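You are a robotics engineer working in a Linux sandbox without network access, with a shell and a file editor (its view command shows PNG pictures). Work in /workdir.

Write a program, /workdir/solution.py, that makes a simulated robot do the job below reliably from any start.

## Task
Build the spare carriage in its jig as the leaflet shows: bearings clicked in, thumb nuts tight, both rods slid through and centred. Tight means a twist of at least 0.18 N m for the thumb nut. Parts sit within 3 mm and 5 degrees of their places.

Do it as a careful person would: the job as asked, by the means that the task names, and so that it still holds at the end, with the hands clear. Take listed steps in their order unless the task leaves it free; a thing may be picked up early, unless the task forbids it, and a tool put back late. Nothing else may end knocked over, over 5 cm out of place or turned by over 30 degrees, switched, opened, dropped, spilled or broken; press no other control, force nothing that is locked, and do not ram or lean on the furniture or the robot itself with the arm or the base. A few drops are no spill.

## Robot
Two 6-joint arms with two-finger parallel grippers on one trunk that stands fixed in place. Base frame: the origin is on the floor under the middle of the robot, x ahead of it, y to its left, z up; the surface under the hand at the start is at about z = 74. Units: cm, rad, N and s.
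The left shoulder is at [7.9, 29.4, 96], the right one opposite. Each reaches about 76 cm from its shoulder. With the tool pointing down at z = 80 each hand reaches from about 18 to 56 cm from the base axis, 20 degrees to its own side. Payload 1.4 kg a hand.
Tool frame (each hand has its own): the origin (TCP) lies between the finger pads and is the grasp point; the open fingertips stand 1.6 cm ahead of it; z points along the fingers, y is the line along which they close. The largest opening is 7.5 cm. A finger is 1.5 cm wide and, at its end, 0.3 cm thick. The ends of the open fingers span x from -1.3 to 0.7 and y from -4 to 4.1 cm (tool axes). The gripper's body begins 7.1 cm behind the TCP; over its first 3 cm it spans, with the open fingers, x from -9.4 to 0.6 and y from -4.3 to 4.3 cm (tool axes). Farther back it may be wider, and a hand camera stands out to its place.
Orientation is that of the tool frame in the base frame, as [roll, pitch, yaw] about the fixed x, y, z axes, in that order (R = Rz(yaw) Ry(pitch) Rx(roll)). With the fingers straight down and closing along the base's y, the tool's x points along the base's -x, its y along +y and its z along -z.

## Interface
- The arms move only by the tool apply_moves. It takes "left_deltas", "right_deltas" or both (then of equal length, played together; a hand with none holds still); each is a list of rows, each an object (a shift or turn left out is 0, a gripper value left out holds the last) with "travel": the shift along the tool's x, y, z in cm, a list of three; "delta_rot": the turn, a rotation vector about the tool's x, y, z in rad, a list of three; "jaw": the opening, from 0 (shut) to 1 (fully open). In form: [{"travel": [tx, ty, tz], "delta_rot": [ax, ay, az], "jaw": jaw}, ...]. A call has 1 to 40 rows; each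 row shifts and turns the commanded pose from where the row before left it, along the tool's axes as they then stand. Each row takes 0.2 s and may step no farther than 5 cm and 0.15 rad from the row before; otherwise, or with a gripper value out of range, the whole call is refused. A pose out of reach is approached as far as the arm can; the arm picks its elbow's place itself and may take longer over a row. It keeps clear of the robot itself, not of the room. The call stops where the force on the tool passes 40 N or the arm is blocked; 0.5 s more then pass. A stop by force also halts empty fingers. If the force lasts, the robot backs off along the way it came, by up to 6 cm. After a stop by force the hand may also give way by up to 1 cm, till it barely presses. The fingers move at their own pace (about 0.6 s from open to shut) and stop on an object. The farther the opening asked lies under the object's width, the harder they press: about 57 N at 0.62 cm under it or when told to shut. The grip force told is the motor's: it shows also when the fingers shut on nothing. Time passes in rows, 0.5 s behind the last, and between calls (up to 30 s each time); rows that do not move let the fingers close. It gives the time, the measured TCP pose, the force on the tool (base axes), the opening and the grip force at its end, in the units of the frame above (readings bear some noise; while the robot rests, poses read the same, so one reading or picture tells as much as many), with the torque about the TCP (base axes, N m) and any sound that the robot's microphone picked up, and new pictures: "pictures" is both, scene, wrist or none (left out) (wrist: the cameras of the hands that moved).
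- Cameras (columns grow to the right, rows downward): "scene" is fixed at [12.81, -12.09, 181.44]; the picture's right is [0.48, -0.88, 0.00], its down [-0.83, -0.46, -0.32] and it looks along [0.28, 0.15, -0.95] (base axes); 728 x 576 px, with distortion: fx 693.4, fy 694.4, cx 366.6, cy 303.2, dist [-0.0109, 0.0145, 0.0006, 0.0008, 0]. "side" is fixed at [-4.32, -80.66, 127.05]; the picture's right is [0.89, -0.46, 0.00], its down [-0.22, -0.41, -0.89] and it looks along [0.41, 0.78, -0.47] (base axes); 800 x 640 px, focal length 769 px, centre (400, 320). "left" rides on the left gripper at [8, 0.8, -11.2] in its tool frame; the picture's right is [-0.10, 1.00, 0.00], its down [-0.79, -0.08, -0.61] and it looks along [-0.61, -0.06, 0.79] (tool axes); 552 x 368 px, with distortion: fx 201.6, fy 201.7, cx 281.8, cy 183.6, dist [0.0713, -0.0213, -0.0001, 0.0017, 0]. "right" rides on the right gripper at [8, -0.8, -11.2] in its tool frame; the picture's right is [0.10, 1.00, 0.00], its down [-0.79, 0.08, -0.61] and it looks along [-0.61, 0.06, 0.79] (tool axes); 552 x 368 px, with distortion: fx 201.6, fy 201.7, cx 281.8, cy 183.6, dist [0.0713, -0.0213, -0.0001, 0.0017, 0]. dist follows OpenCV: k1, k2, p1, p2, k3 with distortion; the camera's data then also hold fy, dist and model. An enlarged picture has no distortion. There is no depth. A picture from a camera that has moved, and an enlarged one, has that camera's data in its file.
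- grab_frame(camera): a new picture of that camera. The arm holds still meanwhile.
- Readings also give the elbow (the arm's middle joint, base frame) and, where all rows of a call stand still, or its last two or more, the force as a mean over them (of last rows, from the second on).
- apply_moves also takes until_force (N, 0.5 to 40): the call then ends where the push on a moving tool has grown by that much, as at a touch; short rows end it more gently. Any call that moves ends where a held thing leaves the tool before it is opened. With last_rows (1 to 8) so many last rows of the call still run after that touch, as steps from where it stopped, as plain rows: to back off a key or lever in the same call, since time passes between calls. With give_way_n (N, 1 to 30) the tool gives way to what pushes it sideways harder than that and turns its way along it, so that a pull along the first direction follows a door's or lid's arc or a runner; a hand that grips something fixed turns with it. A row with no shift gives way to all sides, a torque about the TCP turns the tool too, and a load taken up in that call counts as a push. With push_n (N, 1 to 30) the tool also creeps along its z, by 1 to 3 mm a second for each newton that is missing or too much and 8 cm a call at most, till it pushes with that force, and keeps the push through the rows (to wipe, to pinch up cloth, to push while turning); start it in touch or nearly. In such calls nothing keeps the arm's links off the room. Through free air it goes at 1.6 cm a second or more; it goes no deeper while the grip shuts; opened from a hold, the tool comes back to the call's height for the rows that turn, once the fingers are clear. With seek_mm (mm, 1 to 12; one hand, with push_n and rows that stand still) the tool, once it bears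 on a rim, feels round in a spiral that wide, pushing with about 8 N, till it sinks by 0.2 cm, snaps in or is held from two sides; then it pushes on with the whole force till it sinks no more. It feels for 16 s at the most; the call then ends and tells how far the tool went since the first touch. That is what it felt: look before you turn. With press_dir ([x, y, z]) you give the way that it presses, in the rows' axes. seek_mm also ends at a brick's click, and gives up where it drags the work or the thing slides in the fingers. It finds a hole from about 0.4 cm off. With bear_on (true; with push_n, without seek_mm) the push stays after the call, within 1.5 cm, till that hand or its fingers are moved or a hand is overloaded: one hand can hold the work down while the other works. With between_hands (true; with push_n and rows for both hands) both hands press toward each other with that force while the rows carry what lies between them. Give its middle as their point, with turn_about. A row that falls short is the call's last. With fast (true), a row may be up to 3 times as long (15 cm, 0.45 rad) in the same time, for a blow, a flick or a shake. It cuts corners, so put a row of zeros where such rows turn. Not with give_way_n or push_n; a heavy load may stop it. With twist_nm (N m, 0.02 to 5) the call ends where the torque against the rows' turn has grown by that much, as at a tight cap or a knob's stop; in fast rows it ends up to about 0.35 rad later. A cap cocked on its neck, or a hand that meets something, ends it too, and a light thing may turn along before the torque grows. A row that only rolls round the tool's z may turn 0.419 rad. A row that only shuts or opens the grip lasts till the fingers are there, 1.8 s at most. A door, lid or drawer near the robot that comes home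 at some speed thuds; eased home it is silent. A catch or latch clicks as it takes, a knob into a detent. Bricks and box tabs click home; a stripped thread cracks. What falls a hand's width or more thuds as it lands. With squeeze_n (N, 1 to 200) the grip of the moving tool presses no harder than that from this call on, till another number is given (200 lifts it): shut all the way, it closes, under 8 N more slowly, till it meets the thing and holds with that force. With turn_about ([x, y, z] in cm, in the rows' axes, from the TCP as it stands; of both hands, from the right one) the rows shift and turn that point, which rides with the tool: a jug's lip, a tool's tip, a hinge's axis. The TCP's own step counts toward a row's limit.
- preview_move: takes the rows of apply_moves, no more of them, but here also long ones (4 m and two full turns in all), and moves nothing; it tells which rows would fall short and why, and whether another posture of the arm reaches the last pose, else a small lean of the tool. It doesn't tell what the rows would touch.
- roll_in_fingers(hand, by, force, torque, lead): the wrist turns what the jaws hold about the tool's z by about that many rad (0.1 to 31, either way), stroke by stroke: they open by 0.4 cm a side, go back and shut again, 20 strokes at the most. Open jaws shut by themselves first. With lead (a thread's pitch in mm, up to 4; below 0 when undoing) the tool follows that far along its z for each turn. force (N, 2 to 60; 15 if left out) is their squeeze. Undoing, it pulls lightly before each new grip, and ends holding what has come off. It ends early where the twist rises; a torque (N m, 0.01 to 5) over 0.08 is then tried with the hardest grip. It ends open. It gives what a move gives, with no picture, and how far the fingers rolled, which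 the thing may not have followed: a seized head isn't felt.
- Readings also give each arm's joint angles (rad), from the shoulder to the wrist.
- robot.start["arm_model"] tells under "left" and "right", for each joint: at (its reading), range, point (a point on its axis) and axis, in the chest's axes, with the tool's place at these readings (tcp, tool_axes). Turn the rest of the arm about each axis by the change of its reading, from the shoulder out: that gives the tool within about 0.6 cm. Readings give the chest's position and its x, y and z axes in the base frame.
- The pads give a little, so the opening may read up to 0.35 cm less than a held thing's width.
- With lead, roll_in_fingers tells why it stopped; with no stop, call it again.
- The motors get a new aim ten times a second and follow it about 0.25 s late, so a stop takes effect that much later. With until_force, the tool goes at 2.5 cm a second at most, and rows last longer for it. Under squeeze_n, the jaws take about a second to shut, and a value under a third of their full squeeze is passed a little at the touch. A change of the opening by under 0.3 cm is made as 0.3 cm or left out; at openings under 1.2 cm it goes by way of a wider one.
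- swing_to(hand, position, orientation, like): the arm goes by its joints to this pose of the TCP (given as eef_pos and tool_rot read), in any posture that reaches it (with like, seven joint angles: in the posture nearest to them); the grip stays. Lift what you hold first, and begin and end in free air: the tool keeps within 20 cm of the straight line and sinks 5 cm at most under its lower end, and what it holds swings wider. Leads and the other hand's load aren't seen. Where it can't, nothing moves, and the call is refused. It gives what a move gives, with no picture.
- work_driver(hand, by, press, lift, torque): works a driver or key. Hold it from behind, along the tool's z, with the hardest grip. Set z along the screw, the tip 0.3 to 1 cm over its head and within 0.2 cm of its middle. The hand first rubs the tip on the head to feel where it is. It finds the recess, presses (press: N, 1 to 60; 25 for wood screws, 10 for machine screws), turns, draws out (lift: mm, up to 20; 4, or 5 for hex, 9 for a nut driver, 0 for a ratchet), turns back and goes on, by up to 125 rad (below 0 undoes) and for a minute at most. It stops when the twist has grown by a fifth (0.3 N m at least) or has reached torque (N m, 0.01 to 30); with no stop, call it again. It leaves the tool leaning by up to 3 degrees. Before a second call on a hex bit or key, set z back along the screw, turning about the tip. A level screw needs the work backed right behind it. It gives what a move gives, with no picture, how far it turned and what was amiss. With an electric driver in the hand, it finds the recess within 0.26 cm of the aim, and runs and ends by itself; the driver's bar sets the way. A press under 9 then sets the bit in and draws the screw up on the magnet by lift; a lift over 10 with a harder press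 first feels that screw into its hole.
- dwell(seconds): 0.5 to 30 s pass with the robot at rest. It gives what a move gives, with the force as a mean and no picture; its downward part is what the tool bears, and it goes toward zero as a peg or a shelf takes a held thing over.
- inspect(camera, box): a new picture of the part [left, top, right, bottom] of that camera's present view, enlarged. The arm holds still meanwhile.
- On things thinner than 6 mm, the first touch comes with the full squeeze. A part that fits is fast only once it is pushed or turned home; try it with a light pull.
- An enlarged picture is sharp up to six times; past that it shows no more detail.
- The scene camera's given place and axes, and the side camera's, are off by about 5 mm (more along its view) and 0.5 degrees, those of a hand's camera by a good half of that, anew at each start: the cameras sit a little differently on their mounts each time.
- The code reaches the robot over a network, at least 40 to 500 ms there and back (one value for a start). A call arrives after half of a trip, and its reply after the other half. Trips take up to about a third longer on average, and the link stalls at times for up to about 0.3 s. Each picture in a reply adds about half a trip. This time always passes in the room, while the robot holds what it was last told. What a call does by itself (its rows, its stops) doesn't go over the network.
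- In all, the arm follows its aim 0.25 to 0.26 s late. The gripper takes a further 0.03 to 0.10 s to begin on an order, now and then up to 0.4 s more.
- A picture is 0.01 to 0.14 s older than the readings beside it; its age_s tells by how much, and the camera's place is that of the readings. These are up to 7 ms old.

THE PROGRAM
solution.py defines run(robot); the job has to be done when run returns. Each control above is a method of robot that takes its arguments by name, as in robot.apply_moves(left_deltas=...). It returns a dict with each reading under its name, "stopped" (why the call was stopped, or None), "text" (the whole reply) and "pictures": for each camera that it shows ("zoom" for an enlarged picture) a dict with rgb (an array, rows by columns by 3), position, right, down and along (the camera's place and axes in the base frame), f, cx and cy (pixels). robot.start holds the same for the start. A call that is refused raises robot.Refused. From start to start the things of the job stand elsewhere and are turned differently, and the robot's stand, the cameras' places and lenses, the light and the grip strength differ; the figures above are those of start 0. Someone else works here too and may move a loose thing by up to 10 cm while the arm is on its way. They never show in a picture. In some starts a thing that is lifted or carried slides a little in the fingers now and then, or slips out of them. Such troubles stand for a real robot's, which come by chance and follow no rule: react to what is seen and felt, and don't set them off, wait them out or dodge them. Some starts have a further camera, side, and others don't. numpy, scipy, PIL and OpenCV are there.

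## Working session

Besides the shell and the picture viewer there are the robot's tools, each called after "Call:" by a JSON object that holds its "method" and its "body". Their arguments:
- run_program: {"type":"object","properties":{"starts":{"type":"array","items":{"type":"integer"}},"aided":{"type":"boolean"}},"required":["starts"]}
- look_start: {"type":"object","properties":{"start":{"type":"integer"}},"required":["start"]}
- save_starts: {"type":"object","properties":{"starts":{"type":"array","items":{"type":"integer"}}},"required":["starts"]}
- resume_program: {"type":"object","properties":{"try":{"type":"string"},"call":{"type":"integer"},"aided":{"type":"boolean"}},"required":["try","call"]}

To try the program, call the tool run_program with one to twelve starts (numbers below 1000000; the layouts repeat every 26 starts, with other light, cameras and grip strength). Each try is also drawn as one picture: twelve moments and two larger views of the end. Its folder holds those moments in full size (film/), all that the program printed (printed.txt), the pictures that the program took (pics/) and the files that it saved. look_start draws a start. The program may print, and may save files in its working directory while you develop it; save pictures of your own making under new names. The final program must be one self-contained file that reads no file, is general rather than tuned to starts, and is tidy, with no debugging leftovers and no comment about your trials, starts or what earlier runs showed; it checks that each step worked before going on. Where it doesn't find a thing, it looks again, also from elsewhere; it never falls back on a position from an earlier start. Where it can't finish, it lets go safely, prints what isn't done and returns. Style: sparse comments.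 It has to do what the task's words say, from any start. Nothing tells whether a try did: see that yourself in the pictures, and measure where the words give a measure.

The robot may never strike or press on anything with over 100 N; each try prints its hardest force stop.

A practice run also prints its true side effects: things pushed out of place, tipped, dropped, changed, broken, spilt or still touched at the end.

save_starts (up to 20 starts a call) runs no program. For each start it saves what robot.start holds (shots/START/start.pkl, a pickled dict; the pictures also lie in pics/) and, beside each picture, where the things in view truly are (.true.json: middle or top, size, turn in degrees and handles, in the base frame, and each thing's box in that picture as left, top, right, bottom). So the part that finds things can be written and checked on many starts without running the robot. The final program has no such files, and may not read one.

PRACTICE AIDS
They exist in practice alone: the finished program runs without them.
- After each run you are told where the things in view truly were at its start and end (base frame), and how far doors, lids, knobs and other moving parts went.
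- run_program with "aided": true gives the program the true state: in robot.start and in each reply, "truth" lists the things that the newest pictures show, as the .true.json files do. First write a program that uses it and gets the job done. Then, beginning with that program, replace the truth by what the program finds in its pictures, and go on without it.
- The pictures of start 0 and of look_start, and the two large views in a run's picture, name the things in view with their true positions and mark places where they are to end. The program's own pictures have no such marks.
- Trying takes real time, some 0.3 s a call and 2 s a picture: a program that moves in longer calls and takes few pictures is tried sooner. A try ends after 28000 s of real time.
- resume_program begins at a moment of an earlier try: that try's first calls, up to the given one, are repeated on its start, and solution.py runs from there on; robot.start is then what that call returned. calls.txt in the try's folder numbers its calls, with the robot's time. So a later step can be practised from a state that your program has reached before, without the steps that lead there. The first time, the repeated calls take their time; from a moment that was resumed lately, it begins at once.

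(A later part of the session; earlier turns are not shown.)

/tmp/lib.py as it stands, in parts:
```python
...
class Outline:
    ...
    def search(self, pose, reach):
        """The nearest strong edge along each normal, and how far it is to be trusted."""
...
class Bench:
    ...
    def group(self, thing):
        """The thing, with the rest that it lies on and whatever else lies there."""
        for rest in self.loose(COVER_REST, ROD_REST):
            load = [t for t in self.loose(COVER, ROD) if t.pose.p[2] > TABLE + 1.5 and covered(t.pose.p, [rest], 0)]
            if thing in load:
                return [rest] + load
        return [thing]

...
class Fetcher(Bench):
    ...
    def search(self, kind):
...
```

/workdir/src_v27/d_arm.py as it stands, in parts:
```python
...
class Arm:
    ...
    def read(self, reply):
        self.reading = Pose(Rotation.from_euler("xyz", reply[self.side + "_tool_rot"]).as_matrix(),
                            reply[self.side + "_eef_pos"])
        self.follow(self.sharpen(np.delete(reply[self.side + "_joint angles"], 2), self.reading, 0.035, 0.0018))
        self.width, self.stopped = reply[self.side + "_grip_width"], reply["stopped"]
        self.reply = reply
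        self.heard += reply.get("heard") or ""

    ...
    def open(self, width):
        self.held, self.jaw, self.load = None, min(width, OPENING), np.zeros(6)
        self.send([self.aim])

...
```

View /workdir/runs/027_start7290/film.png

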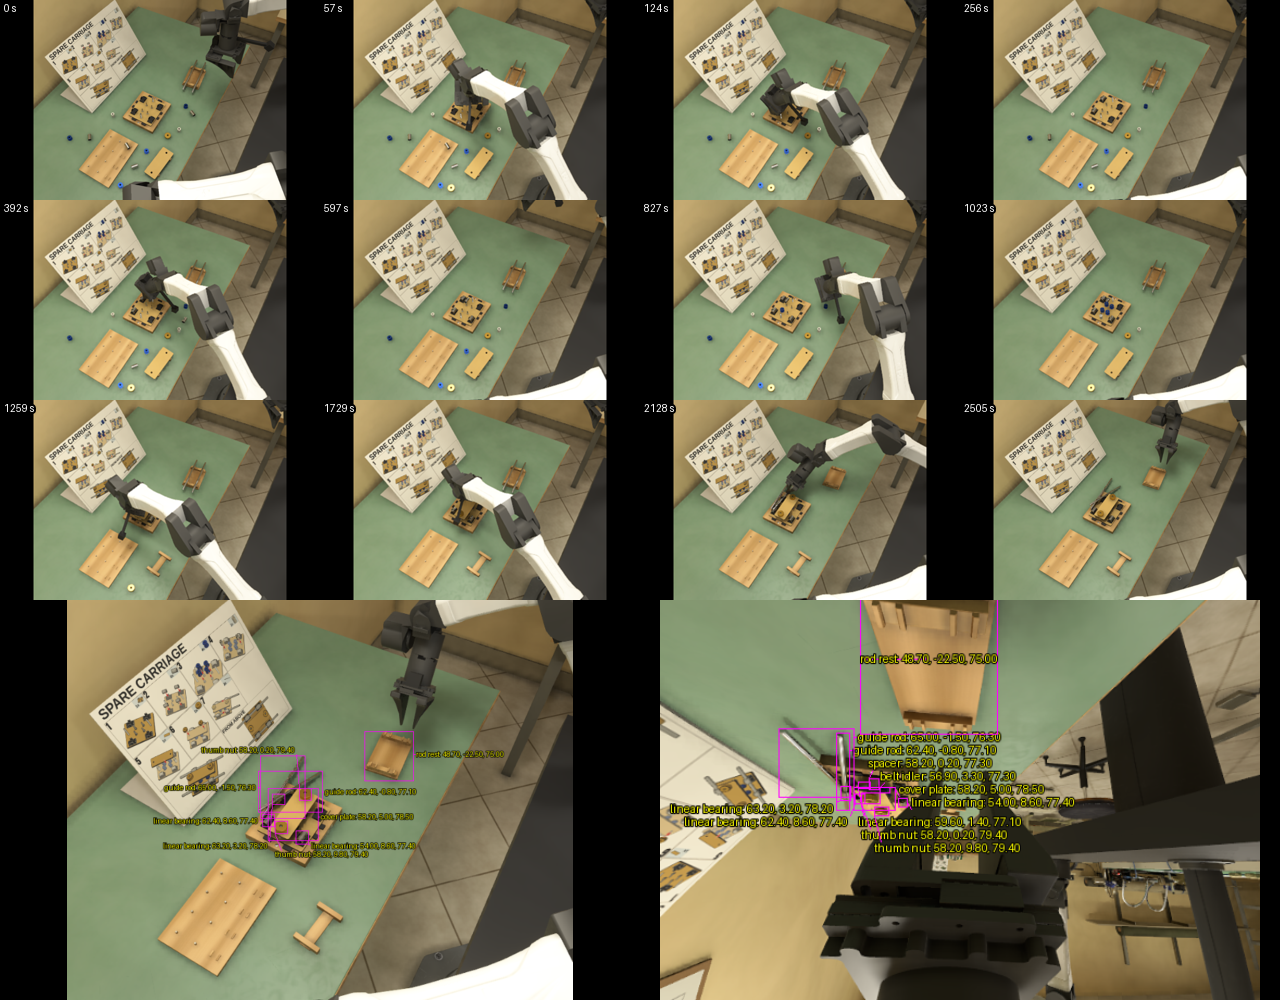

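```bash
cd /workdir && cat > /tmp/pr.py <<'E'
import re,glob,sys
rows=[]
for d in sorted(glob.glob('runs/02[4-7]_*')):
    try: L=open(d+'/log.txt').read().splitlines()
    except: continue
    cur=None
    for l in L:
        m=re.search(r' click (\w+) ([\d.]+) ([\d.]+)',l)
        if m:
            cur=dict(run=d[5:],side=m.group(1),tilt=float(m.group(2)),far=float(m.group(3)),steps=[],snap=None,blocked=False); rows.append(cur); continue
        m=re.search(r' press (\d+) (\w*) +\[ *([-\d.]+) +([-\d.]+) +([-\d.]+) *\]',l)
        if m and cur is not None:
            cur['steps'].append((int(m.group(1)),float(m.group(5))))
            if m.group(2)=='snap': cur['snap']=int(m.group(1))
        if cur is not None and 'blocked' in l and cur['snap'] is None and cur['steps'] and not cur.get('closed'):
            cur['blocked']=True
            if 'snap' in l: cur['snap']=cur['steps'][-1][0]+2
        if cur is not None and ('CHECKPOINT' in l): cur['closed']=True
rows.sort(key=lambda r:r['far'])
for r in rows:
    if r['far']>62 or r['snap'] is None or r['snap']>18:
        print(r['run'],r['side'],r['tilt'],r['far'],'snap',r['snap'],'B' if r['blocked'] else '',' '.join('%d:%.2f'%s for s in r['steps']))
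print(len(rows))
E
python3 /tmp/pr.py; cat src/d_arm.py
```

```text
026_start6242 right 10.0 50.41 snap None  6:0.03 14:0.42 16:0.53 18:0.47 20:0.63 22:0.66 24:0.68 26:0.99
026_start6242 right 10.0 50.41 snap None  6:0.13 14:0.33 16:0.39 18:0.42 20:0.62 22:0.66 24:0.83 26:1.13
026_start6242 right 15.0 52.62 snap None  6:-0.08 14:0.07 16:0.15 18:0.41 20:0.53 22:0.53 24:0.62 26:0.90
026_start6242 right 15.0 52.62 snap None B 6:-0.06 14:0.02 16:0.10 18:0.22 20:0.28 22:0.34 24:0.53
027_start7283 left 35.0 63.0 snap 14  6:0.19 14:0.66
027_start7294 right 40.0 63.01 snap 18  6:-0.04 14:0.20 16:0.26 18:0.33
027_start7291 right 35.0 63.94 snap None  6:0.36 14:0.86 16:1.02
027_start7290 left 35.0 64.17 snap 18  6:0.04 14:0.36 16:0.46 18:0.58
027_start7290 left 35.0 64.17 snap None B 6:0.07 14:0.38 16:0.49 18:0.70 20:0.77 22:0.85
027_start7290 left 35.0 64.17 snap None B 6:-0.09 14:0.42 16:0.56 18:0.64 20:0.66 22:0.88
027_start7289 left 44.0 64.3 snap None B 6:0.11 14:0.41 16:0.53 18:0.59
027_start7289 left 40.0 64.3 snap 16  6:-0.07 14:0.21 16:0.30
027_start7289 right 44.0 64.79 snap 24 B 6:0.24 14:0.52 16:0.57 18:0.67 20:0.82 22:0.97
027_start7290 left 44.0 66.83 snap None B 6:0.27 14:0.57 16:0.69 18:0.76 20:0.80
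027_start7290 left 44.0 66.83 snap None  6:0.32 14:0.66 16:0.74 18:0.82 20:0.87 22:1.04
027_start7290 left 44.0 66.83 snap 24 B 6:0.27 14:0.59 16:0.69 18:0.75 20:0.83 22:0.95
027_start7290 left 35.0 66.83 snap None B 6:0.33
027_start7291 right 40.0 67.06 snap 18  6:0.06 14:0.44 16:0.55 18:0.65
027_start7291 left 44.0 67.48 snap None  6:0.37 14:0.78 16:0.90 18:1.00
027_start7290 right 44.0 69.25 snap None  6:0.48 14:0.89 16:1.01
027_start7290 right 35.0 69.25 snap None  6:0.86 14:1.23
106


# ---------------------------------------------------------------- one arm

GAINS = vec(80, 80, 80, 10, 10, 10)                       # N m per rad
DRAG = vec(0.005, 0.028, 0.018, 0.023, 0.017, 0.014)      # how far friction holds a joint back
SLACK = vec(3.0, 2.2, 0.4, 0.9, 3.3, 2.1) / 1000          # play between a motor and its link
GRAIN = vec(0.6, 0.8, 1.0, 1.2, 1.5, 3.0) / 1000          # smaller steps are not made
JITTER = 0.08                                             # cm by which each command comes out differently
# What the motors' readings miss (joint offsets, sag under weight, the stand's place): mean and spread.
USUAL = np.r_[np.zeros(6), -0.008, -0.003, -0.016, 0, np.zeros(3)]
UNKNOWN = np.r_[0.03, 0.025, 0.025, 0.04, 0.04, 0.05, 0.005, 0.005, 0.006, 0.006, 2.0, 2.0, 0.7]
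JOINTS = np.arange(6)
SPARE = 0.55                                              # cm of reach; a straighter elbow misreads forces


class Setback(Exception):
    """A step went wrong and has to be tried anew."""


class Stuck(Exception):
    """The job can't be carried on."""


def twist(a, b):
    """The shift and turn that take pose a to pose b."""
    return np.r_[b.p - a.p, rotvec(b.R @ a.R.T)]


class Arm:
    """Commands joint angles through the tool's rows, ahead of the joints by their friction."""

    def __init__(self, robot, side):
        self.robot, self.side, self.sign = robot, side, 1 if side == "left" else -1
        points = robot.start["arm_model"][side]["point"]
        self.kin = Kinematics(side, vec(*points[0][:2], points[1][2]) + np.round(robot.start["chest position"], 1))
        self.q, self.play = np.delete(robot.start[side + "_joint angles"], 2), np.zeros(6)
        self.heard = ""
        self.read(robot.start)
        self.lens = robot.start["pictures"][side]
        first = Picture(self.lens)
        self.mount = self.eye = self.reading.inv() @ first.pose
        self.looks, self.tint = 1, table_tint(first, vec(-0.16, -0.2))
        self.errors, self.spread, self.trim = USUAL, np.diag(UNKNOWN ** 2), Pose()
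        self.drag = np.array([DRAG, 0 * DRAG, -DRAG])
        self.jaw, self.held, self.hold, self.gripped = OPENING, None, Pose(), 0.0
        self.resume()

    def read(self, reply):
        self.reading = Pose(Rotation.from_euler("xyz", reply[self.side + "_tool_rot"]).as_matrix(),
                            reply[self.side + "_eef_pos"])
        self.follow(self.sharpen(np.delete(reply[self.side + "_joint angles"], 2), self.reading, 0.035, 0.0018))
        self.width, self.stopped = reply[self.side + "_grip_width"], reply["stopped"]
        self.reply = reply
        self.heard += reply.get("heard") or ""

    def sharpen(self, q, pose, shift, turn):
        J, W = self.kin.jacobian(q), stiffness(shift, turn)
        return q + np.linalg.solve(J.T @ W @ J + np.eye(6) / 0.002 ** 2, J.T @ W @ twist(self.kin.forward(q), pose))

    def follow(self, q):
        self.q, self.play = q, np.clip(self.play + q - self.q, -SLACK, SLACK)

    def links(self):
        return self.q - self.play

    def resume(self):
        """Commands the arm to where it stands; the errors of the calls since then add up."""
        self.aim, here = self.q.copy(), self.kin.forward(self.q)
        with contextlib.suppress(self.robot.Refused):
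            self.read(self.robot.swing_to(hand=self.side, position=here.p.tolist(),
                                          orientation=Rotation.from_matrix(here.R).as_euler("xyz").tolist()))
        self.way, self.load, self.calls = np.zeros(6, int), np.zeros(6), 0

    def bend(self, q, errors):
        pose, points, axes = self.kin.chain(q)
        masses = np.array([points[2], points[3], pose([-4.4, 0, -12])])
        levers = [(masses[min(j - 1, 2):] - points[j]).sum(0) for j in range(1, 5)]
        weight = [a[0] * r[1] - a[1] * r[0] for a, r in zip(axes[1:5], levers)]
        return errors[:6] + np.r_[0, errors[6:10] * weight / vec(60, 40, 12, 5), 0]

    def model(self, q, errors):
        return self.kin.forward(q + self.bend(q, errors)).moved(errors[10:])

    def pose(self, q=None):
        return self.trim @ self.model(self.links() if q is None else q, self.errors)

    def solve(self, pose):
        """Link angles at which the tool has this pose, and the room left to the arm's limits."""
        bent, reach = self.kin.inverse((self.trim.inv() @ pose).moved(-self.errors[10:]))
        if reach < 0:
            return bent, reach
        q = bent - self.bend(bent, self.errors)
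        straight = (UPPER + FORE) * (1 - math.cos(max(0.0, q[2] - ELBOW_SET) / 2))
        return q, min(reach, straight, 10 * float(np.min(np.minimum(q - LIMITS[:, 0], LIMITS[:, 1] - q))) - 0.3)

    def reachable(self, pose, margin=SPARE):
        """The pose, drawn toward the shoulder as far as the arm needs."""
        for _ in range(40):
            q, spare = self.solve(pose)
            if spare > margin or q[2] > 0.7:
                break
            pose = pose.moved(min(0.5, margin - spare + 0.05) * unit((self.kin.base - pose.p) * (1, 1, 0)))
        return pose

    def rehold(self, pose):
        """Notes how the held thing lies in the fingers; a round one keeps its spin."""
        round_one = Pose(rot(swing(self.hold.R[:, 2], pose.R[:, 2])) @ self.hold.R, pose.p)
        self.hold = pose if self.held.kind is COVER else round_one

    def holds(self):
        return self.width > self.gripped - 0.45

    def split(self, a, b):
        """The way between two sets of joint angles, in steps that a row may take."""
        shift, turn = self.kin.forward(a).gap(self.kin.forward(b))
        if shift < 4.8 and turn < 0.145 and np.abs(b - a).max() < 0.3:
            return [b]
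        return self.split(a, (a + b) / 2) + self.split((a + b) / 2, b)

    def send(self, aims, **options):
        """Runs through these commanded joint angles, a row for each."""
        aims = np.clip(aims, LIMITS[:, 0] + vec(0, 0, ELBOW_SET, 0, 0, 0) + 0.005, LIMITS[:, 1] - 0.005)
        steps = [q for a, b in zip([self.aim, *aims], aims) for q in self.split(a, b)]
        for first in range(0, len(steps), 40):
            poses = [self.kin.forward(q) for q in [self.aim] + steps[first:first + 40]]
            rows = [{"travel": d.p.tolist(), "delta_rot": rotvec(d.R).tolist(), "jaw": self.jaw / OPENING}
                    for d in (a.inv() @ b for a, b in zip(poses, poses[1:]))]
            self.read(self.robot.apply_moves(**{self.side + "_deltas": rows}, **options))
            self.aim, stopped, self.calls = steps[first + len(rows) - 1], self.stopped, self.calls + 1
            trace(self, len(rows))  #DBG
            if stopped:
                self.resume()
            if self.held and not self.holds():
                raise Setback("the " + self.held.kind.name + " slipped out")
            if stopped:
                raise Setback(stopped)

    def glide(self, goals, force=None, free=True, rest=1, push=False, **options):
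        """Moves the links through these angles, ending with this force (N) on what the tool touches."""
        free = free and force is None and not self.load.any()
        if free and len(goals) > 3 and self.calls > 18:
            self.resume()
        at, fresh = self.links(), np.zeros(6, bool)
        aim = self.q + (self.drag[0] + self.drag[2]) / 2
        before, load = self.load, np.zeros(6)
        if force is not None:
            load = self.kin.jacobian(goals[-1])[:3].T @ force / 100 / GAINS
        aims, start = [], self.q
        for i, goal in enumerate(goals):
            moves = np.abs(goal - at) > GRAIN
            self.way = np.where(moves, np.sign(goal - at), self.way).astype(int)
            at, fresh = np.where(moves, goal, at), fresh | moves
            aim = np.where(moves, goal + self.way * SLACK + self.drag[1 - self.way, JOINTS], aim)
            if push:
                load = self.kin.jacobian(goal)[:3].T @ force / 100 / GAINS
            aims.append(aim + before + (load - before) * min(1, (i + 1) / (2 if push else len(goals))))
            self.follow(np.where(moves & (np.abs(goal - goals[-1]) > 0.03), goal + self.way * SLACK, self.q))
        self.load = load
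        self.send(aims + aims[-1:] * rest, **options)
        if free and fresh.any():
            self.feel(np.flatnonzero(fresh), np.abs(self.q - start) < GRAIN / 2)

    def feel(self, moved, stuck):
        """Learns, from how far the moved joints stayed behind, how much they have to be led."""
        way, usual = self.way[moved], DRAG[moved]
        surprise = (self.aim - self.q + 0.002 * self.way * stuck)[moved] - self.drag[1 - way, moved]
        if np.abs(surprise).max() > 0.06:
            note('SURPRISE', moved, np.round(surprise, 3).tolist(), self.q)  #DBG
            return self.resume()
        jitter, change = JITTER * np.linalg.pinv(self.kin.jacobian(self.aim))[moved, :3], np.diag((0.3 * usual) ** 2)
        drag = self.drag[1 - way, moved] + change @ np.linalg.solve(1.55 * change + jitter @ jitter.T, surprise)
        bound = np.minimum(usual + 0.002, 0.025)
        self.drag[1 - way, moved] = way * usual + np.clip(drag - way * usual, -bound, bound)

    def press(self, force, rows=4):
        """Presses with this force on what the tool touches, from the posture in which it stands."""
        load = self.kin.jacobian(self.links())[:3].T @ force / 100 / GAINS
        before, aim = self.aim, self.q + load + DRAG * np.clip(load / DRAG, -1, 1)
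        self.load = aim - self.q
        self.send([before + (aim - before) * min(1, (i + 1) / rows) for i in range(rows + 1)])

    def easiest(self, force):
        """A push that presses down with this force, leaning as far as it takes to spare the wrist."""
        J = self.kin.jacobian(self.links())[:3, 3:].T
        lean = np.r_[np.linalg.lstsq(J[:, :2], J[:, 2], rcond=None)[0], 0]
        pushes = [force * (unit(lean) * min(norm(lean), math.tan(skew * RAD)) - UP) for skew in range(12, 36)]
        return next((push for push in pushes if np.abs(J @ push).max() < 85), pushes[-1])

    def sweep(self, a, b, step=3.5):
        """Joint angles from a to b, easing off toward the end."""
        shift, angle = self.kin.forward(a).gap(self.kin.forward(b))
        n = math.ceil(1.4 * max(shift / step, angle / 0.11, np.abs(b - a).max() / 0.15)) + 1
        return [a + (b - a) * s * s * (3 - 2 * s) for s in np.arange(1, n + 1) / n]

    def line(self, a, b, step=1.0):
        """Joint angles along the straight way between two poses."""
        shift, angle = a.gap(b)
        n = max(1, math.ceil(1.3 * max(shift / step, angle / (0.06 * step))))
        return [self.solve(a.toward(b, math.sin(s * math.pi / 2)))[0] for s in np.arange(1, n + 1) / n]

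    def arc(self, start, angle, centre):
        """Joint angles that turn the tool from a pose about the upright through a point."""
        pace = np.r_[0.3, 0.7, np.ones(max(0, math.ceil(abs(angle) / 0.13) - 2)), 0.7, 0.3]
        return [self.solve(start.turned(angle * s * UP, centre))[0] for s in np.cumsum(pace) / pace.sum()]

    def move(self, pose, step=1.0, **options):
        self.glide(self.line(self.pose(), self.reachable(pose, 0.15), step), **options)

    def miss(self, pose, point):
        """What a point of the tool still lacks of its place at this pose."""
        return pose(point) - self.pose()(point)

    def settle(self, pose, point, near=0.035, tries=4):
        """Brings a point of the tool to its place, moving as few joints as will do."""
        for _ in range(tries):
            here, J = self.pose(), self.kin.jacobian(self.links())
            J[:3] += np.cross(J[3:].T, here.R @ point).T
            weight = 1 / vec(0.02, 0.02, 0.04, 0.006, 0.006, 0.006)
            error = np.r_[self.miss(pose, point), rotvec(pose.R @ here.R.T)] * weight
            if norm(error[:3]) < near / 0.02 and norm(error[3:]) < 3:
                return
            J, choices = J * weight[:, None], []
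            for used in itertools.product((False, True), repeat=6):
                step = np.linalg.lstsq(J * used, error, rcond=1e-6)[0]
                step *= (np.abs(step) > GRAIN) & (np.abs(step).max() < 0.12)
                noise = GRAIN * np.where(step * self.way < 0, 2.0, 0.6) * (step != 0)
                choices.append((norm(error - J @ step) ** 2 + norm(J * noise) ** 2, step))
            step = min(choices, key=lambda c: c[0])[1]
            if not step.any():
                return
            self.glide([self.links() + step])

    def open(self, width):
        self.held, self.jaw, self.load = None, min(width, OPENING), np.zeros(6)
        self.send([self.aim])

    def shut(self, force):
        self.jaw = 0.0
        self.send([self.aim] * 2, squeeze_n=force)

    def camera(self):
        return self.pose() @ self.eye

    def box(self, points, zoom):
        """The part of the camera's view that holds these points."""
        lens, local = self.lens, self.camera().inv()(points)
        n = local[:, :2] / np.maximum(local[:, 2:], 1)
        r = np.minimum(np.sum(n * n, 1, keepdims=True), 2.5)
        uv = lens["f"] * n * (1 + lens["dist"][0] * r + lens["dist"][1] * r * r) + [lens["cx"], lens["cy"]]
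        size = vec(*lens["rgb"].shape[1::-1])
        lo, hi = np.clip(uv.min(0), 0, size), np.clip(uv.max(0), 0, size)
        half = size / 2 * np.clip(((hi - lo) / size).max(), 1 / zoom, 1)
        middle = np.clip((lo + hi) / 2, half, size - half)
        return np.r_[middle - half, middle + half]

    def look(self, box):
        reply = self.robot.inspect(camera=self.side, box=np.round(box).astype(int).tolist())
        pic = Picture(reply["pictures"]["zoom"])
        self.heard += reply.get("heard") or ""
        self.looks += 1
        self.mount = self.mount.toward(self.reading.inv() @ pic.pose, 1 / max(self.looks, 12))
        self.follow(self.sharpen(self.q, pic.pose @ self.mount.inv(), 0.008, 0.0004))
        pic.pose, pic.links, pic.tint = self.camera(), self.links(), self.tint
        pic.hand = finger_solids(self.width), self.eye.inv()
        keep(self, pic)  #DBG
        return pic

    def look_at(self, points, zoom=6.0):
        return self.look(self.box(points, zoom))

    def find_fingers(self):
        """Measures where the camera sits on the gripper."""
        solids, nominal = finger_solids(self.width), self.mount.inv()
        pic = self.look_at(self.pose()(np.vstack([s.corners for s in solids[:4]])))
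        fit = Fit([pic], solids, slide(pic, solids, nominal, (), 25), stiffness(0.3, 0.003), prior=nominal)
        if fit.support > 0.7:
            self.eye = fit.pose.inv()
        return fit.support > 0.7

    def expect(self, place):
        """A fixed thing's pose before the camera, its change with the arm's errors, and its spread."""
        seen = lambda errors: (self.model(self.links(), errors) @ self.eye).inv() @ place
        pose = seen(self.errors)
        H = np.array([twist(pose, seen(self.errors + d)) for d in 1e-4 * np.eye(len(UNKNOWN))]).T / 1e-4
        return pose, H, H @ self.spread @ H.T

    def learn(self, place, fit):
        """Corrects the arm's model by a fitted view of a thing whose place is known."""
        noise = np.linalg.inv(fit.information) + np.linalg.inv(stiffness(0.12, 0.003))
        before = self.errors
        for _ in range(2):
            pose, H, spread = self.expect(place)
            gain = self.spread @ H.T @ np.linalg.inv(spread + noise)
            self.errors = before + gain @ (twist(pose, fit.pose) + H @ (self.errors - before))
        self.spread = self.spread - gain @ H @ self.spread

    def anchor(self, place, seen):
        """Trims the model, for moves close by, so that a thing seen at this pose is at its place."""
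        self.trim = place @ (self.camera() @ seen).inv() @ self.trim
```

```bash
cd /workdir && cat src/c_models.py && cat src/f_plan.py
```

```text
# ---------------------------------------------------------------- the things

# Carriage axes: origin in the middle of the base plate's top, the rods along y.
DECK = TABLE + 2.3
ALONG = about(vec(0, 1, 0))
CORNERS = [(1, 1), (1, -1), (-1, 1), (-1, -1)]
CLIPS = [vec(4.2 * sx, 3.6 * sy, 1.05) for sx, sy in CORNERS]
PINS = [vec(1.3 * sx, 1.7 * sy, 1.9) for sx, sy in CORNERS]
STUDS = [vec(0, 4.8 * sy, 3.6) for sy in (1, -1)]


def disc(radius, z, material, x=0.0, y=0.0):
    return cylinder(radius, z - 0.002, z + 0.002, ANY, material, n=24, x=x, y=y)


def jig_solids():
    label = prism(oblong(-7.36, 0, 0.01, 3.7), -1.95, -0.85, SKIP)
    stand = [prism(oblong(0, 0, 7.35, 7.9), -2.3, -0.5, WOOD), label]
    plate = [prism(oblong(0, 0, 5.6, 6.2, 0.4), -0.5, 0, DARK, GOLD)]
    for (sx, sy), (x, y, _), (px, py, top) in zip(CORNERS, CLIPS, PINS):
        stand += [prism(oblong(6.12 * sx, 1.4 * sy, 0.47, 0.59), -0.5, -0.07, DARK),
                  prism(oblong(2.4 * sx, 6.71 * sy, 0.99, 0.46), -0.5, -0.07, DARK)]
        plate += [prism(oblong(x, y, 1.1, 1.55), 0, 0.3, DARK),
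                  cylinder(0.45, 0, 0.3, STEEL, n=12, x=px, y=py),
                  cylinder(0.25, 0.3, top - 0.18, STEEL, n=12, x=px, y=py),
                  cylinder(0.25, top - 0.18, top, STEEL, n=12, x=px, y=py, top=0.16)]
        for s in (1, -1):
            plate += [prism(oblong(x + 0.96 * s, y, 0.13, 0.5), 0.3, 1.23, DARK),
                      prism(oblong(x, y + 1.4 * s, 0.6, 0.14), 0.3, 0.55, DARK)]
    for x, y, top in STUDS:
        plate += [cylinder(0.3, 0, top - 0.14, STEEL, n=12, y=y),
                  cylinder(0.3, top - 0.14, top, STEEL, n=12, y=y, top=0.21)]
    return stand, plate


STAND, PLATE = jig_solids()
JIG = STAND + PLATE


class Kind:
    """A shape; a round part has its axis along z."""

    def __init__(self, name, solids, radius=0.0, half=0.0, zoom=6.0):
        self.name, self.solids, self.radius, self.half, self.zoom = name, solids, radius, half, zoom
        points = []
        for s in solids:
            step = max(0.22, np.ptp(s.corners, axis=0).max() / 45)
            points += [np.linspace(a, b, 2 + int(norm(b - a) / step)) for a, b in s.corners[s.edges[:, :2]]]
        points = np.vstack(points)
        self.points = points[np.unique(np.round(points / 0.17), axis=0, return_index=True)[1]]
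        self.slabs = [s for s in solids if np.sort(np.ptp(s.corners, axis=0))[1] > 2]

    def extent(self, axis):
        """How far the part reaches below its middle."""
        return self.half * abs(axis[2]) + self.radius * math.hypot(axis[0], axis[1])


class Thing:
    def __init__(self, kind, pose, merit=0.0):
        self.kind, self.pose, self.merit = kind, pose, merit
        self.mounted = False


def blocks(name, material, *boxes):
    return Kind(name, [prism(oblong(*box[:4]), *box[4:], material) for box in boxes])


BEARING = Kind("bearing", [cylinder(0.75, -1.15, 1.15, STEEL)] + [
    solid for s in (1, -1) for solid in (cylinder(0.75, 1.15 * s, 1.195 * s, STEEL, top=0.7), disc(0.63, 1.2 * s, DARK))], 0.75, 1.2)
IDLER = Kind("idler", [cylinder(0.9, 0.55, 0.7, BLUE, creased=True), cylinder(0.62, -0.55, 0.55, BLUE),
                       cylinder(0.9, -0.7, -0.55, BLUE, creased=True)], 0.9, 0.7)
SPACER = Kind("spacer", [cylinder(0.7, -0.98, 0.98, WHITE, creased=True)], 0.7, 1.0)
NUT = Kind("nut", [cylinder(1.272, -0.21, 0.61, BRASS), cylinder(0.67, -0.65, -0.21, BRASS),
                   disc(0.327, 0.65, ANY), disc(0.327, -0.65, ANY)], 1.3, 0.65, zoom=3.3)
ROD = Kind("rod", [cylinder(0.4, -9.9, 9.9, STEEL, n=16)]
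           + [cylinder(0.4, 9.9 * s, 10 * s, STEEL, WHITE, n=16, top=0.31) for s in (1, -1)], 0.4, 10.0)
COVER = Kind("cover", [prism(oblong(0, 0, 2.5, 6.2, 0.5), -0.25, 0.25, DARK, GOLD)]
             + [disc(0.33, 0.25, DARK, y=y) for y in (4.8, -4.8)])
SMALL = BEARING, IDLER, SPACER, NUT
COUNTS = {BEARING: 4, IDLER: 4, SPACER: 2, COVER: 1, NUT: 2, ROD: 2}
CARRIAGE, HOLDER = Kind("carriage", PLATE), Kind("jig", STAND)
BOARD = Kind("parts board", [prism(oblong(0, 0, 7, 10), 0, 0.8, WOOD)] + [
    solid for y in (-7.2, -2.4, 2.4, 7.2) for peg, ridge in ((4.7, -3.5), (0.1, -5.3))
    for solid in (cylinder(0.2, 0.8, 1.4, STEEL, n=8, x=peg, y=y), prism(oblong(ridge, y, 0.15, 0.6), 0.8, 1.15, WOOD))])
ROD_REST = blocks("rod rest", WOOD, (0, 0, 4, 6, 0, 0.6), *[(0, y, 3.3, 0.6, 0.6, 1.6) for y in (5, -5)],
                  *[(x, y, 0.15, 0.6, 1.6, 2) for y in (5, -5) for x in (-2.8, -1.6, 1.6, 2.8)])
COVER_REST = blocks("cover rest", WOOD, (0, 0, 2.2, 4.5, 0, 0.5), *[(0, y, 2.9, 0.55, 0, 1.4) for y in (3.7, -3.7)])
RESTS = {COVER: 1.65, ROD: 2.0}      # heights at which these lie on their rests
PLATFORM = blocks("robot's platform", DARK, (0, 0, 16.3, 43.7, 0, 10.8))
LEAFLET = Kind("leaflet", [Solid(*[[(0, y, 0), (17, y, 25.5), (19, y, 0)] for y in (-21.3, 21.3)], WHITE)])

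# Gripper in tool axes. A finger's sections: z, x of its back, y of its inner and its outer face.
OPENING, FRONT, TIP = 7.5, 0.6, vec(0, 0, 1.2)
SECTIONS = [(1.49, -0.65, -0.02, 0.24), (-1.14, -2.81, 0.03, 0.71), (-4.5, -6.44, 0.45, 2.11)]


def finger_solids(width):
    solids = []
    for s in (1, -1):
        rings = [np.array([(x, s * (width / 2 + y), z) for x, y in
                           ((FRONT, inner), (FRONT, outer), (back, outer), (back, inner))])
                 for z, back, inner, outer in SECTIONS]
        solids += [Solid(a, b, DARK) for a, b in zip(rings, rings[1:])]
    return solids + [prism(oblong(-4.4, 0, 5.1, max(4.3, width / 2 + 2.8)), -8.7, -4.5, SKIP)]


# ---------------------------------------------------------------- planning

TILTS = np.r_[-30:45:5, 44, 47, 50, 52] * RAD
CLEAR = 0.1


class Hull:
    """Several convex solids, each grown by a margin."""

    def __init__(self, solids, margins):
        self.normals = np.vstack([s.normals for s in solids]).T
        self.offsets = np.concatenate([s.offsets + m for s, m in zip(solids, margins)])
        self.starts = np.cumsum([0] + [len(s.offsets) for s in solids[:-1]])

    def distance(self, points):
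        return np.maximum.reduceat(points @ self.normals - self.offsets, self.starts, 1).min(1)


class Hand:
    """The gripper with its wrist and camera, for keeping clear of things."""

    def __init__(self, sign, width):
        across = lambda side, y0, y1: Solid(*[[(x, y, z) for x, z in side] for y in (y0, y1)], DARK)
        solids = finger_solids(width)[:4] + [
            across([(0.6, -4.5), (-6.5, -4.5), (-9.5, -5), (-9.5, -6), (0.6, -6)], -width / 2 - 2.4, width / 2 + 2.4),
            prism(oblong(-4.45, 0, 5.05, max(4.3, width / 2 + 2.8)), -8.7, -6, DARK),
            cylinder(2.9, -19, -8.7, DARK, n=8, x=-4.4),
            prism(oblong(-7.5, 0, 6, 3.3), -20, -14, DARK),
            prism(oblong(3, 0.4 * sign, 5, 0.9), -12.9, -11.7, DARK),
            across([(8.9, -11), (10.2, -12.3), (8.6, -13.9), (7, -12.3)], 0.8 * sign - 1.2, 0.8 * sign + 1.2)]
        margins = [0, 0.1, 0, 0.1, 0.3, 0.4, 0.8, 1.0, 0.4, 0.35]
        self.hull = Hull(solids, margins)
        self.corners = np.vstack([s.corners for s in solids])
        self.margins = np.repeat(margins, [len(s.corners) for s in solids])


hand_of = functools.lru_cache(None)(Hand)


class Room:
    """What the hand has to keep clear of."""

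    def __init__(self, things):
        self.points = np.vstack([t.pose(t.kind.points) for t in things])
        slabs = [s.placed(t.pose) for t in things for s in t.kind.slabs]
        self.slabs = Hull(slabs, [0.0] * len(slabs))
        self.tree = spatial.cKDTree(self.points)

    def distance(self, points):
        return min(self.gap(points).min(), self.tree.query(points)[0].min())

    def gap(self, points):
        return np.minimum(points[:, 2] - TABLE, self.slabs.distance(points))

    def clearance(self, arm, tool, width):
        hand = hand_of(arm.sign, round(width, 1))
        least = np.min(self.gap(tool(hand.corners)) - hand.margins)
        if least > 0:
            local = (self.points - tool.p) @ tool.R
            near = (np.abs(local[:, 1]) < 8) & (np.abs(local[:, 0] + 1.5) < 14) & (np.abs(local[:, 2] + 9) < 13)
            least = min(least, hand.hull.distance(local[near]).min(initial=9))
        return least

    def ease(self, arm, tool, widths, clear=CLEAR, lift=4.0, margin=SPARE):
        """How well the arm can take up this pose from above; None if it can't."""
        q, spare = arm.solve(tool)
        if spare < margin or arm.solve(tool.moved(lift * UP))[1] < margin - 0.07:
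            return None
        least = 9
        for pose, width in [(tool, w) for w in widths] + [(tool.moved(1.2 * UP), widths[0])]:
            least = min(least, self.clearance(arm, pose, width))
            if least < clear:
                return None
        return (min(least, 0.6) / 0.6 + 0.8 * math.sqrt(min(spare, 2.5) / 2.5) - 0.4 * ramp(q[2], 1.1, 0.65)
                - 0.3 * math.acos(min(1, -tool.R[2, 2])) - 0.1 * abs(q[5]))


class Grip:
    """A way to take a thing: the tool's pose, the thing's pose in the tool, and its width."""

    def __init__(self, tool, hold, width, cost=0.0):
        self.tool, self.hold, self.width, self.cost = tool, hold, width, cost
        self.key = tuple(np.round(np.r_[hold.R[:, 2] * 12, hold.p * 4]).astype(int))


def pinch(R, centre, depth):
    """The tool's pose with its fingers' lowest corner this far below a point between them."""
    anchor = vec(0.5 * np.clip(-R[2, 0] / 0.64, -1, 1), 0, 1.49)
    lowest = min(R[2] @ vec(x, 0, 1.49) for x in (FRONT, -0.65))
    return Pose(R, vec(*(centre - R @ anchor)[:2], centre[2] - depth - lowest))


def small_grips(part):
    kind, centre, axis = part.kind, part.pose.p, part.pose.R[:, 2]
    upright = abs(axis[2]) > 0.995
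    if upright:
        axis = np.sign(axis[2]) * UP
    if kind is not NUT and axis[2] < 0:
        axis = -axis
    below = min(kind.extent(axis), 1.0) - 0.3
    for yaw in (0 if upright else math.atan2(axis[1], axis[0])) + np.arange(36) * 10 * RAD:
        for tilt in TILTS:
            R = tool_axes(yaw, tilt)
            local = R.T @ axis
            skew = math.asin(min(1, abs(local[1])))
            if skew < (12 if abs(axis[2]) > 0.5 else 31) * RAD:
                tool, width, local = pinch(R, centre, below), 2 * kind.radius, unit(local * (1, 0, 1))
            elif skew > 78 * RAD and kind is BEARING:
                tool, width, local, skew = pinch(R, centre, 0.25), 2 * kind.half, vec(0, 1, 0), math.pi / 2 - skew
            else:
                continue
            if kind is not NUT and local[2] > 0:
                local = -local
            grip = Grip(tool, Pose(about(local), tool.inv()(centre)), width, 1.5 * skew)
            grip.span = width * math.cos(skew) + 2 * (kind.half + kind.radius - width / 2) * math.sin(skew)
            yield grip


def cover_grips(cover):
    for yaw, tilt, roll in itertools.product((90, -90), range(0, 55, 5), (0, 6, -6, 11, -11)):
        R = cover.pose.R @ rot(roll * RAD * vec(0, 1, 0)) @ tool_axes(yaw * RAD, tilt * RAD)
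        for y in (0, -1.8, 1.8, -5.2, 5.2):
            depth = min(0.65 + 2.5 * abs(roll) * RAD, cover.pose.p[2] - TABLE - 0.12 - 2.9 * abs(roll) * RAD)
            tool = pinch(R, cover.pose([0, y, 0]), depth)
            grip = Grip(tool, tool.inv() @ cover.pose, 5.0, 0.05 * abs(y) + 0.04 * abs(roll))
            grip.span, grip.key = 5.0, (yaw, tilt, roll, y)
            yield grip


def rod_grips(rod, tilts=(25, 30, 35), lengths=(12.0, 13.5)):
    """Grips that point along the rod, with so much of it standing out ahead."""
    for sign, tilt, lean, ahead in itertools.product((1, -1), tilts, range(-48, 49, 8), lengths):
        axis = sign * rod.pose.R[:, 2]
        R = rot(lean * RAD * axis) @ tool_axes(math.atan2(axis[1], axis[0]), tilt * RAD)
        depth = min(0.9, rod.pose.p[2] - TABLE - 0.12)
        tool = pinch(R, rod.pose.p + (10 - ahead) * axis, depth)
        tool = tool.moved(R[:, 1] * tool.inv()(rod.pose.p)[1])
        cost = 0.03 * (35 - tilt) + 0.004 * abs(lean) + 0.1 * (ahead - 12)
        grip = Grip(tool, Pose(about(R.T @ axis), tool.inv()(rod.pose.p)), 0.8, cost)
        grip.span, grip.key = 0.8, (tilt, ahead)
        yield grip


def nut_grip(centre, heading, tilt):
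    return pinch(tool_axes(heading, tilt), centre, 0.2)


def grips(thing):
    return {COVER: cover_grips, ROD: rod_grips}.get(thing.kind, small_grips)(thing)


def seatings(kind, place):
    """The poses in which a thing fills its place."""
    if kind is COVER:
        return [place, place @ Pose(rot(math.pi * UP))]
    flips = (0,) if kind is NUT else (0, math.pi)
    return [place @ Pose(rot([flip, 0, 0]) @ rot(spin * UP)) for flip in flips for spin in np.arange(0, 360, 6) * RAD]


def best(choices):
    """Of (merit, ...) tuples, the best one that has a merit."""
    return max((c for c in choices if c[0] is not None), key=lambda c: c[0], default=None)
```

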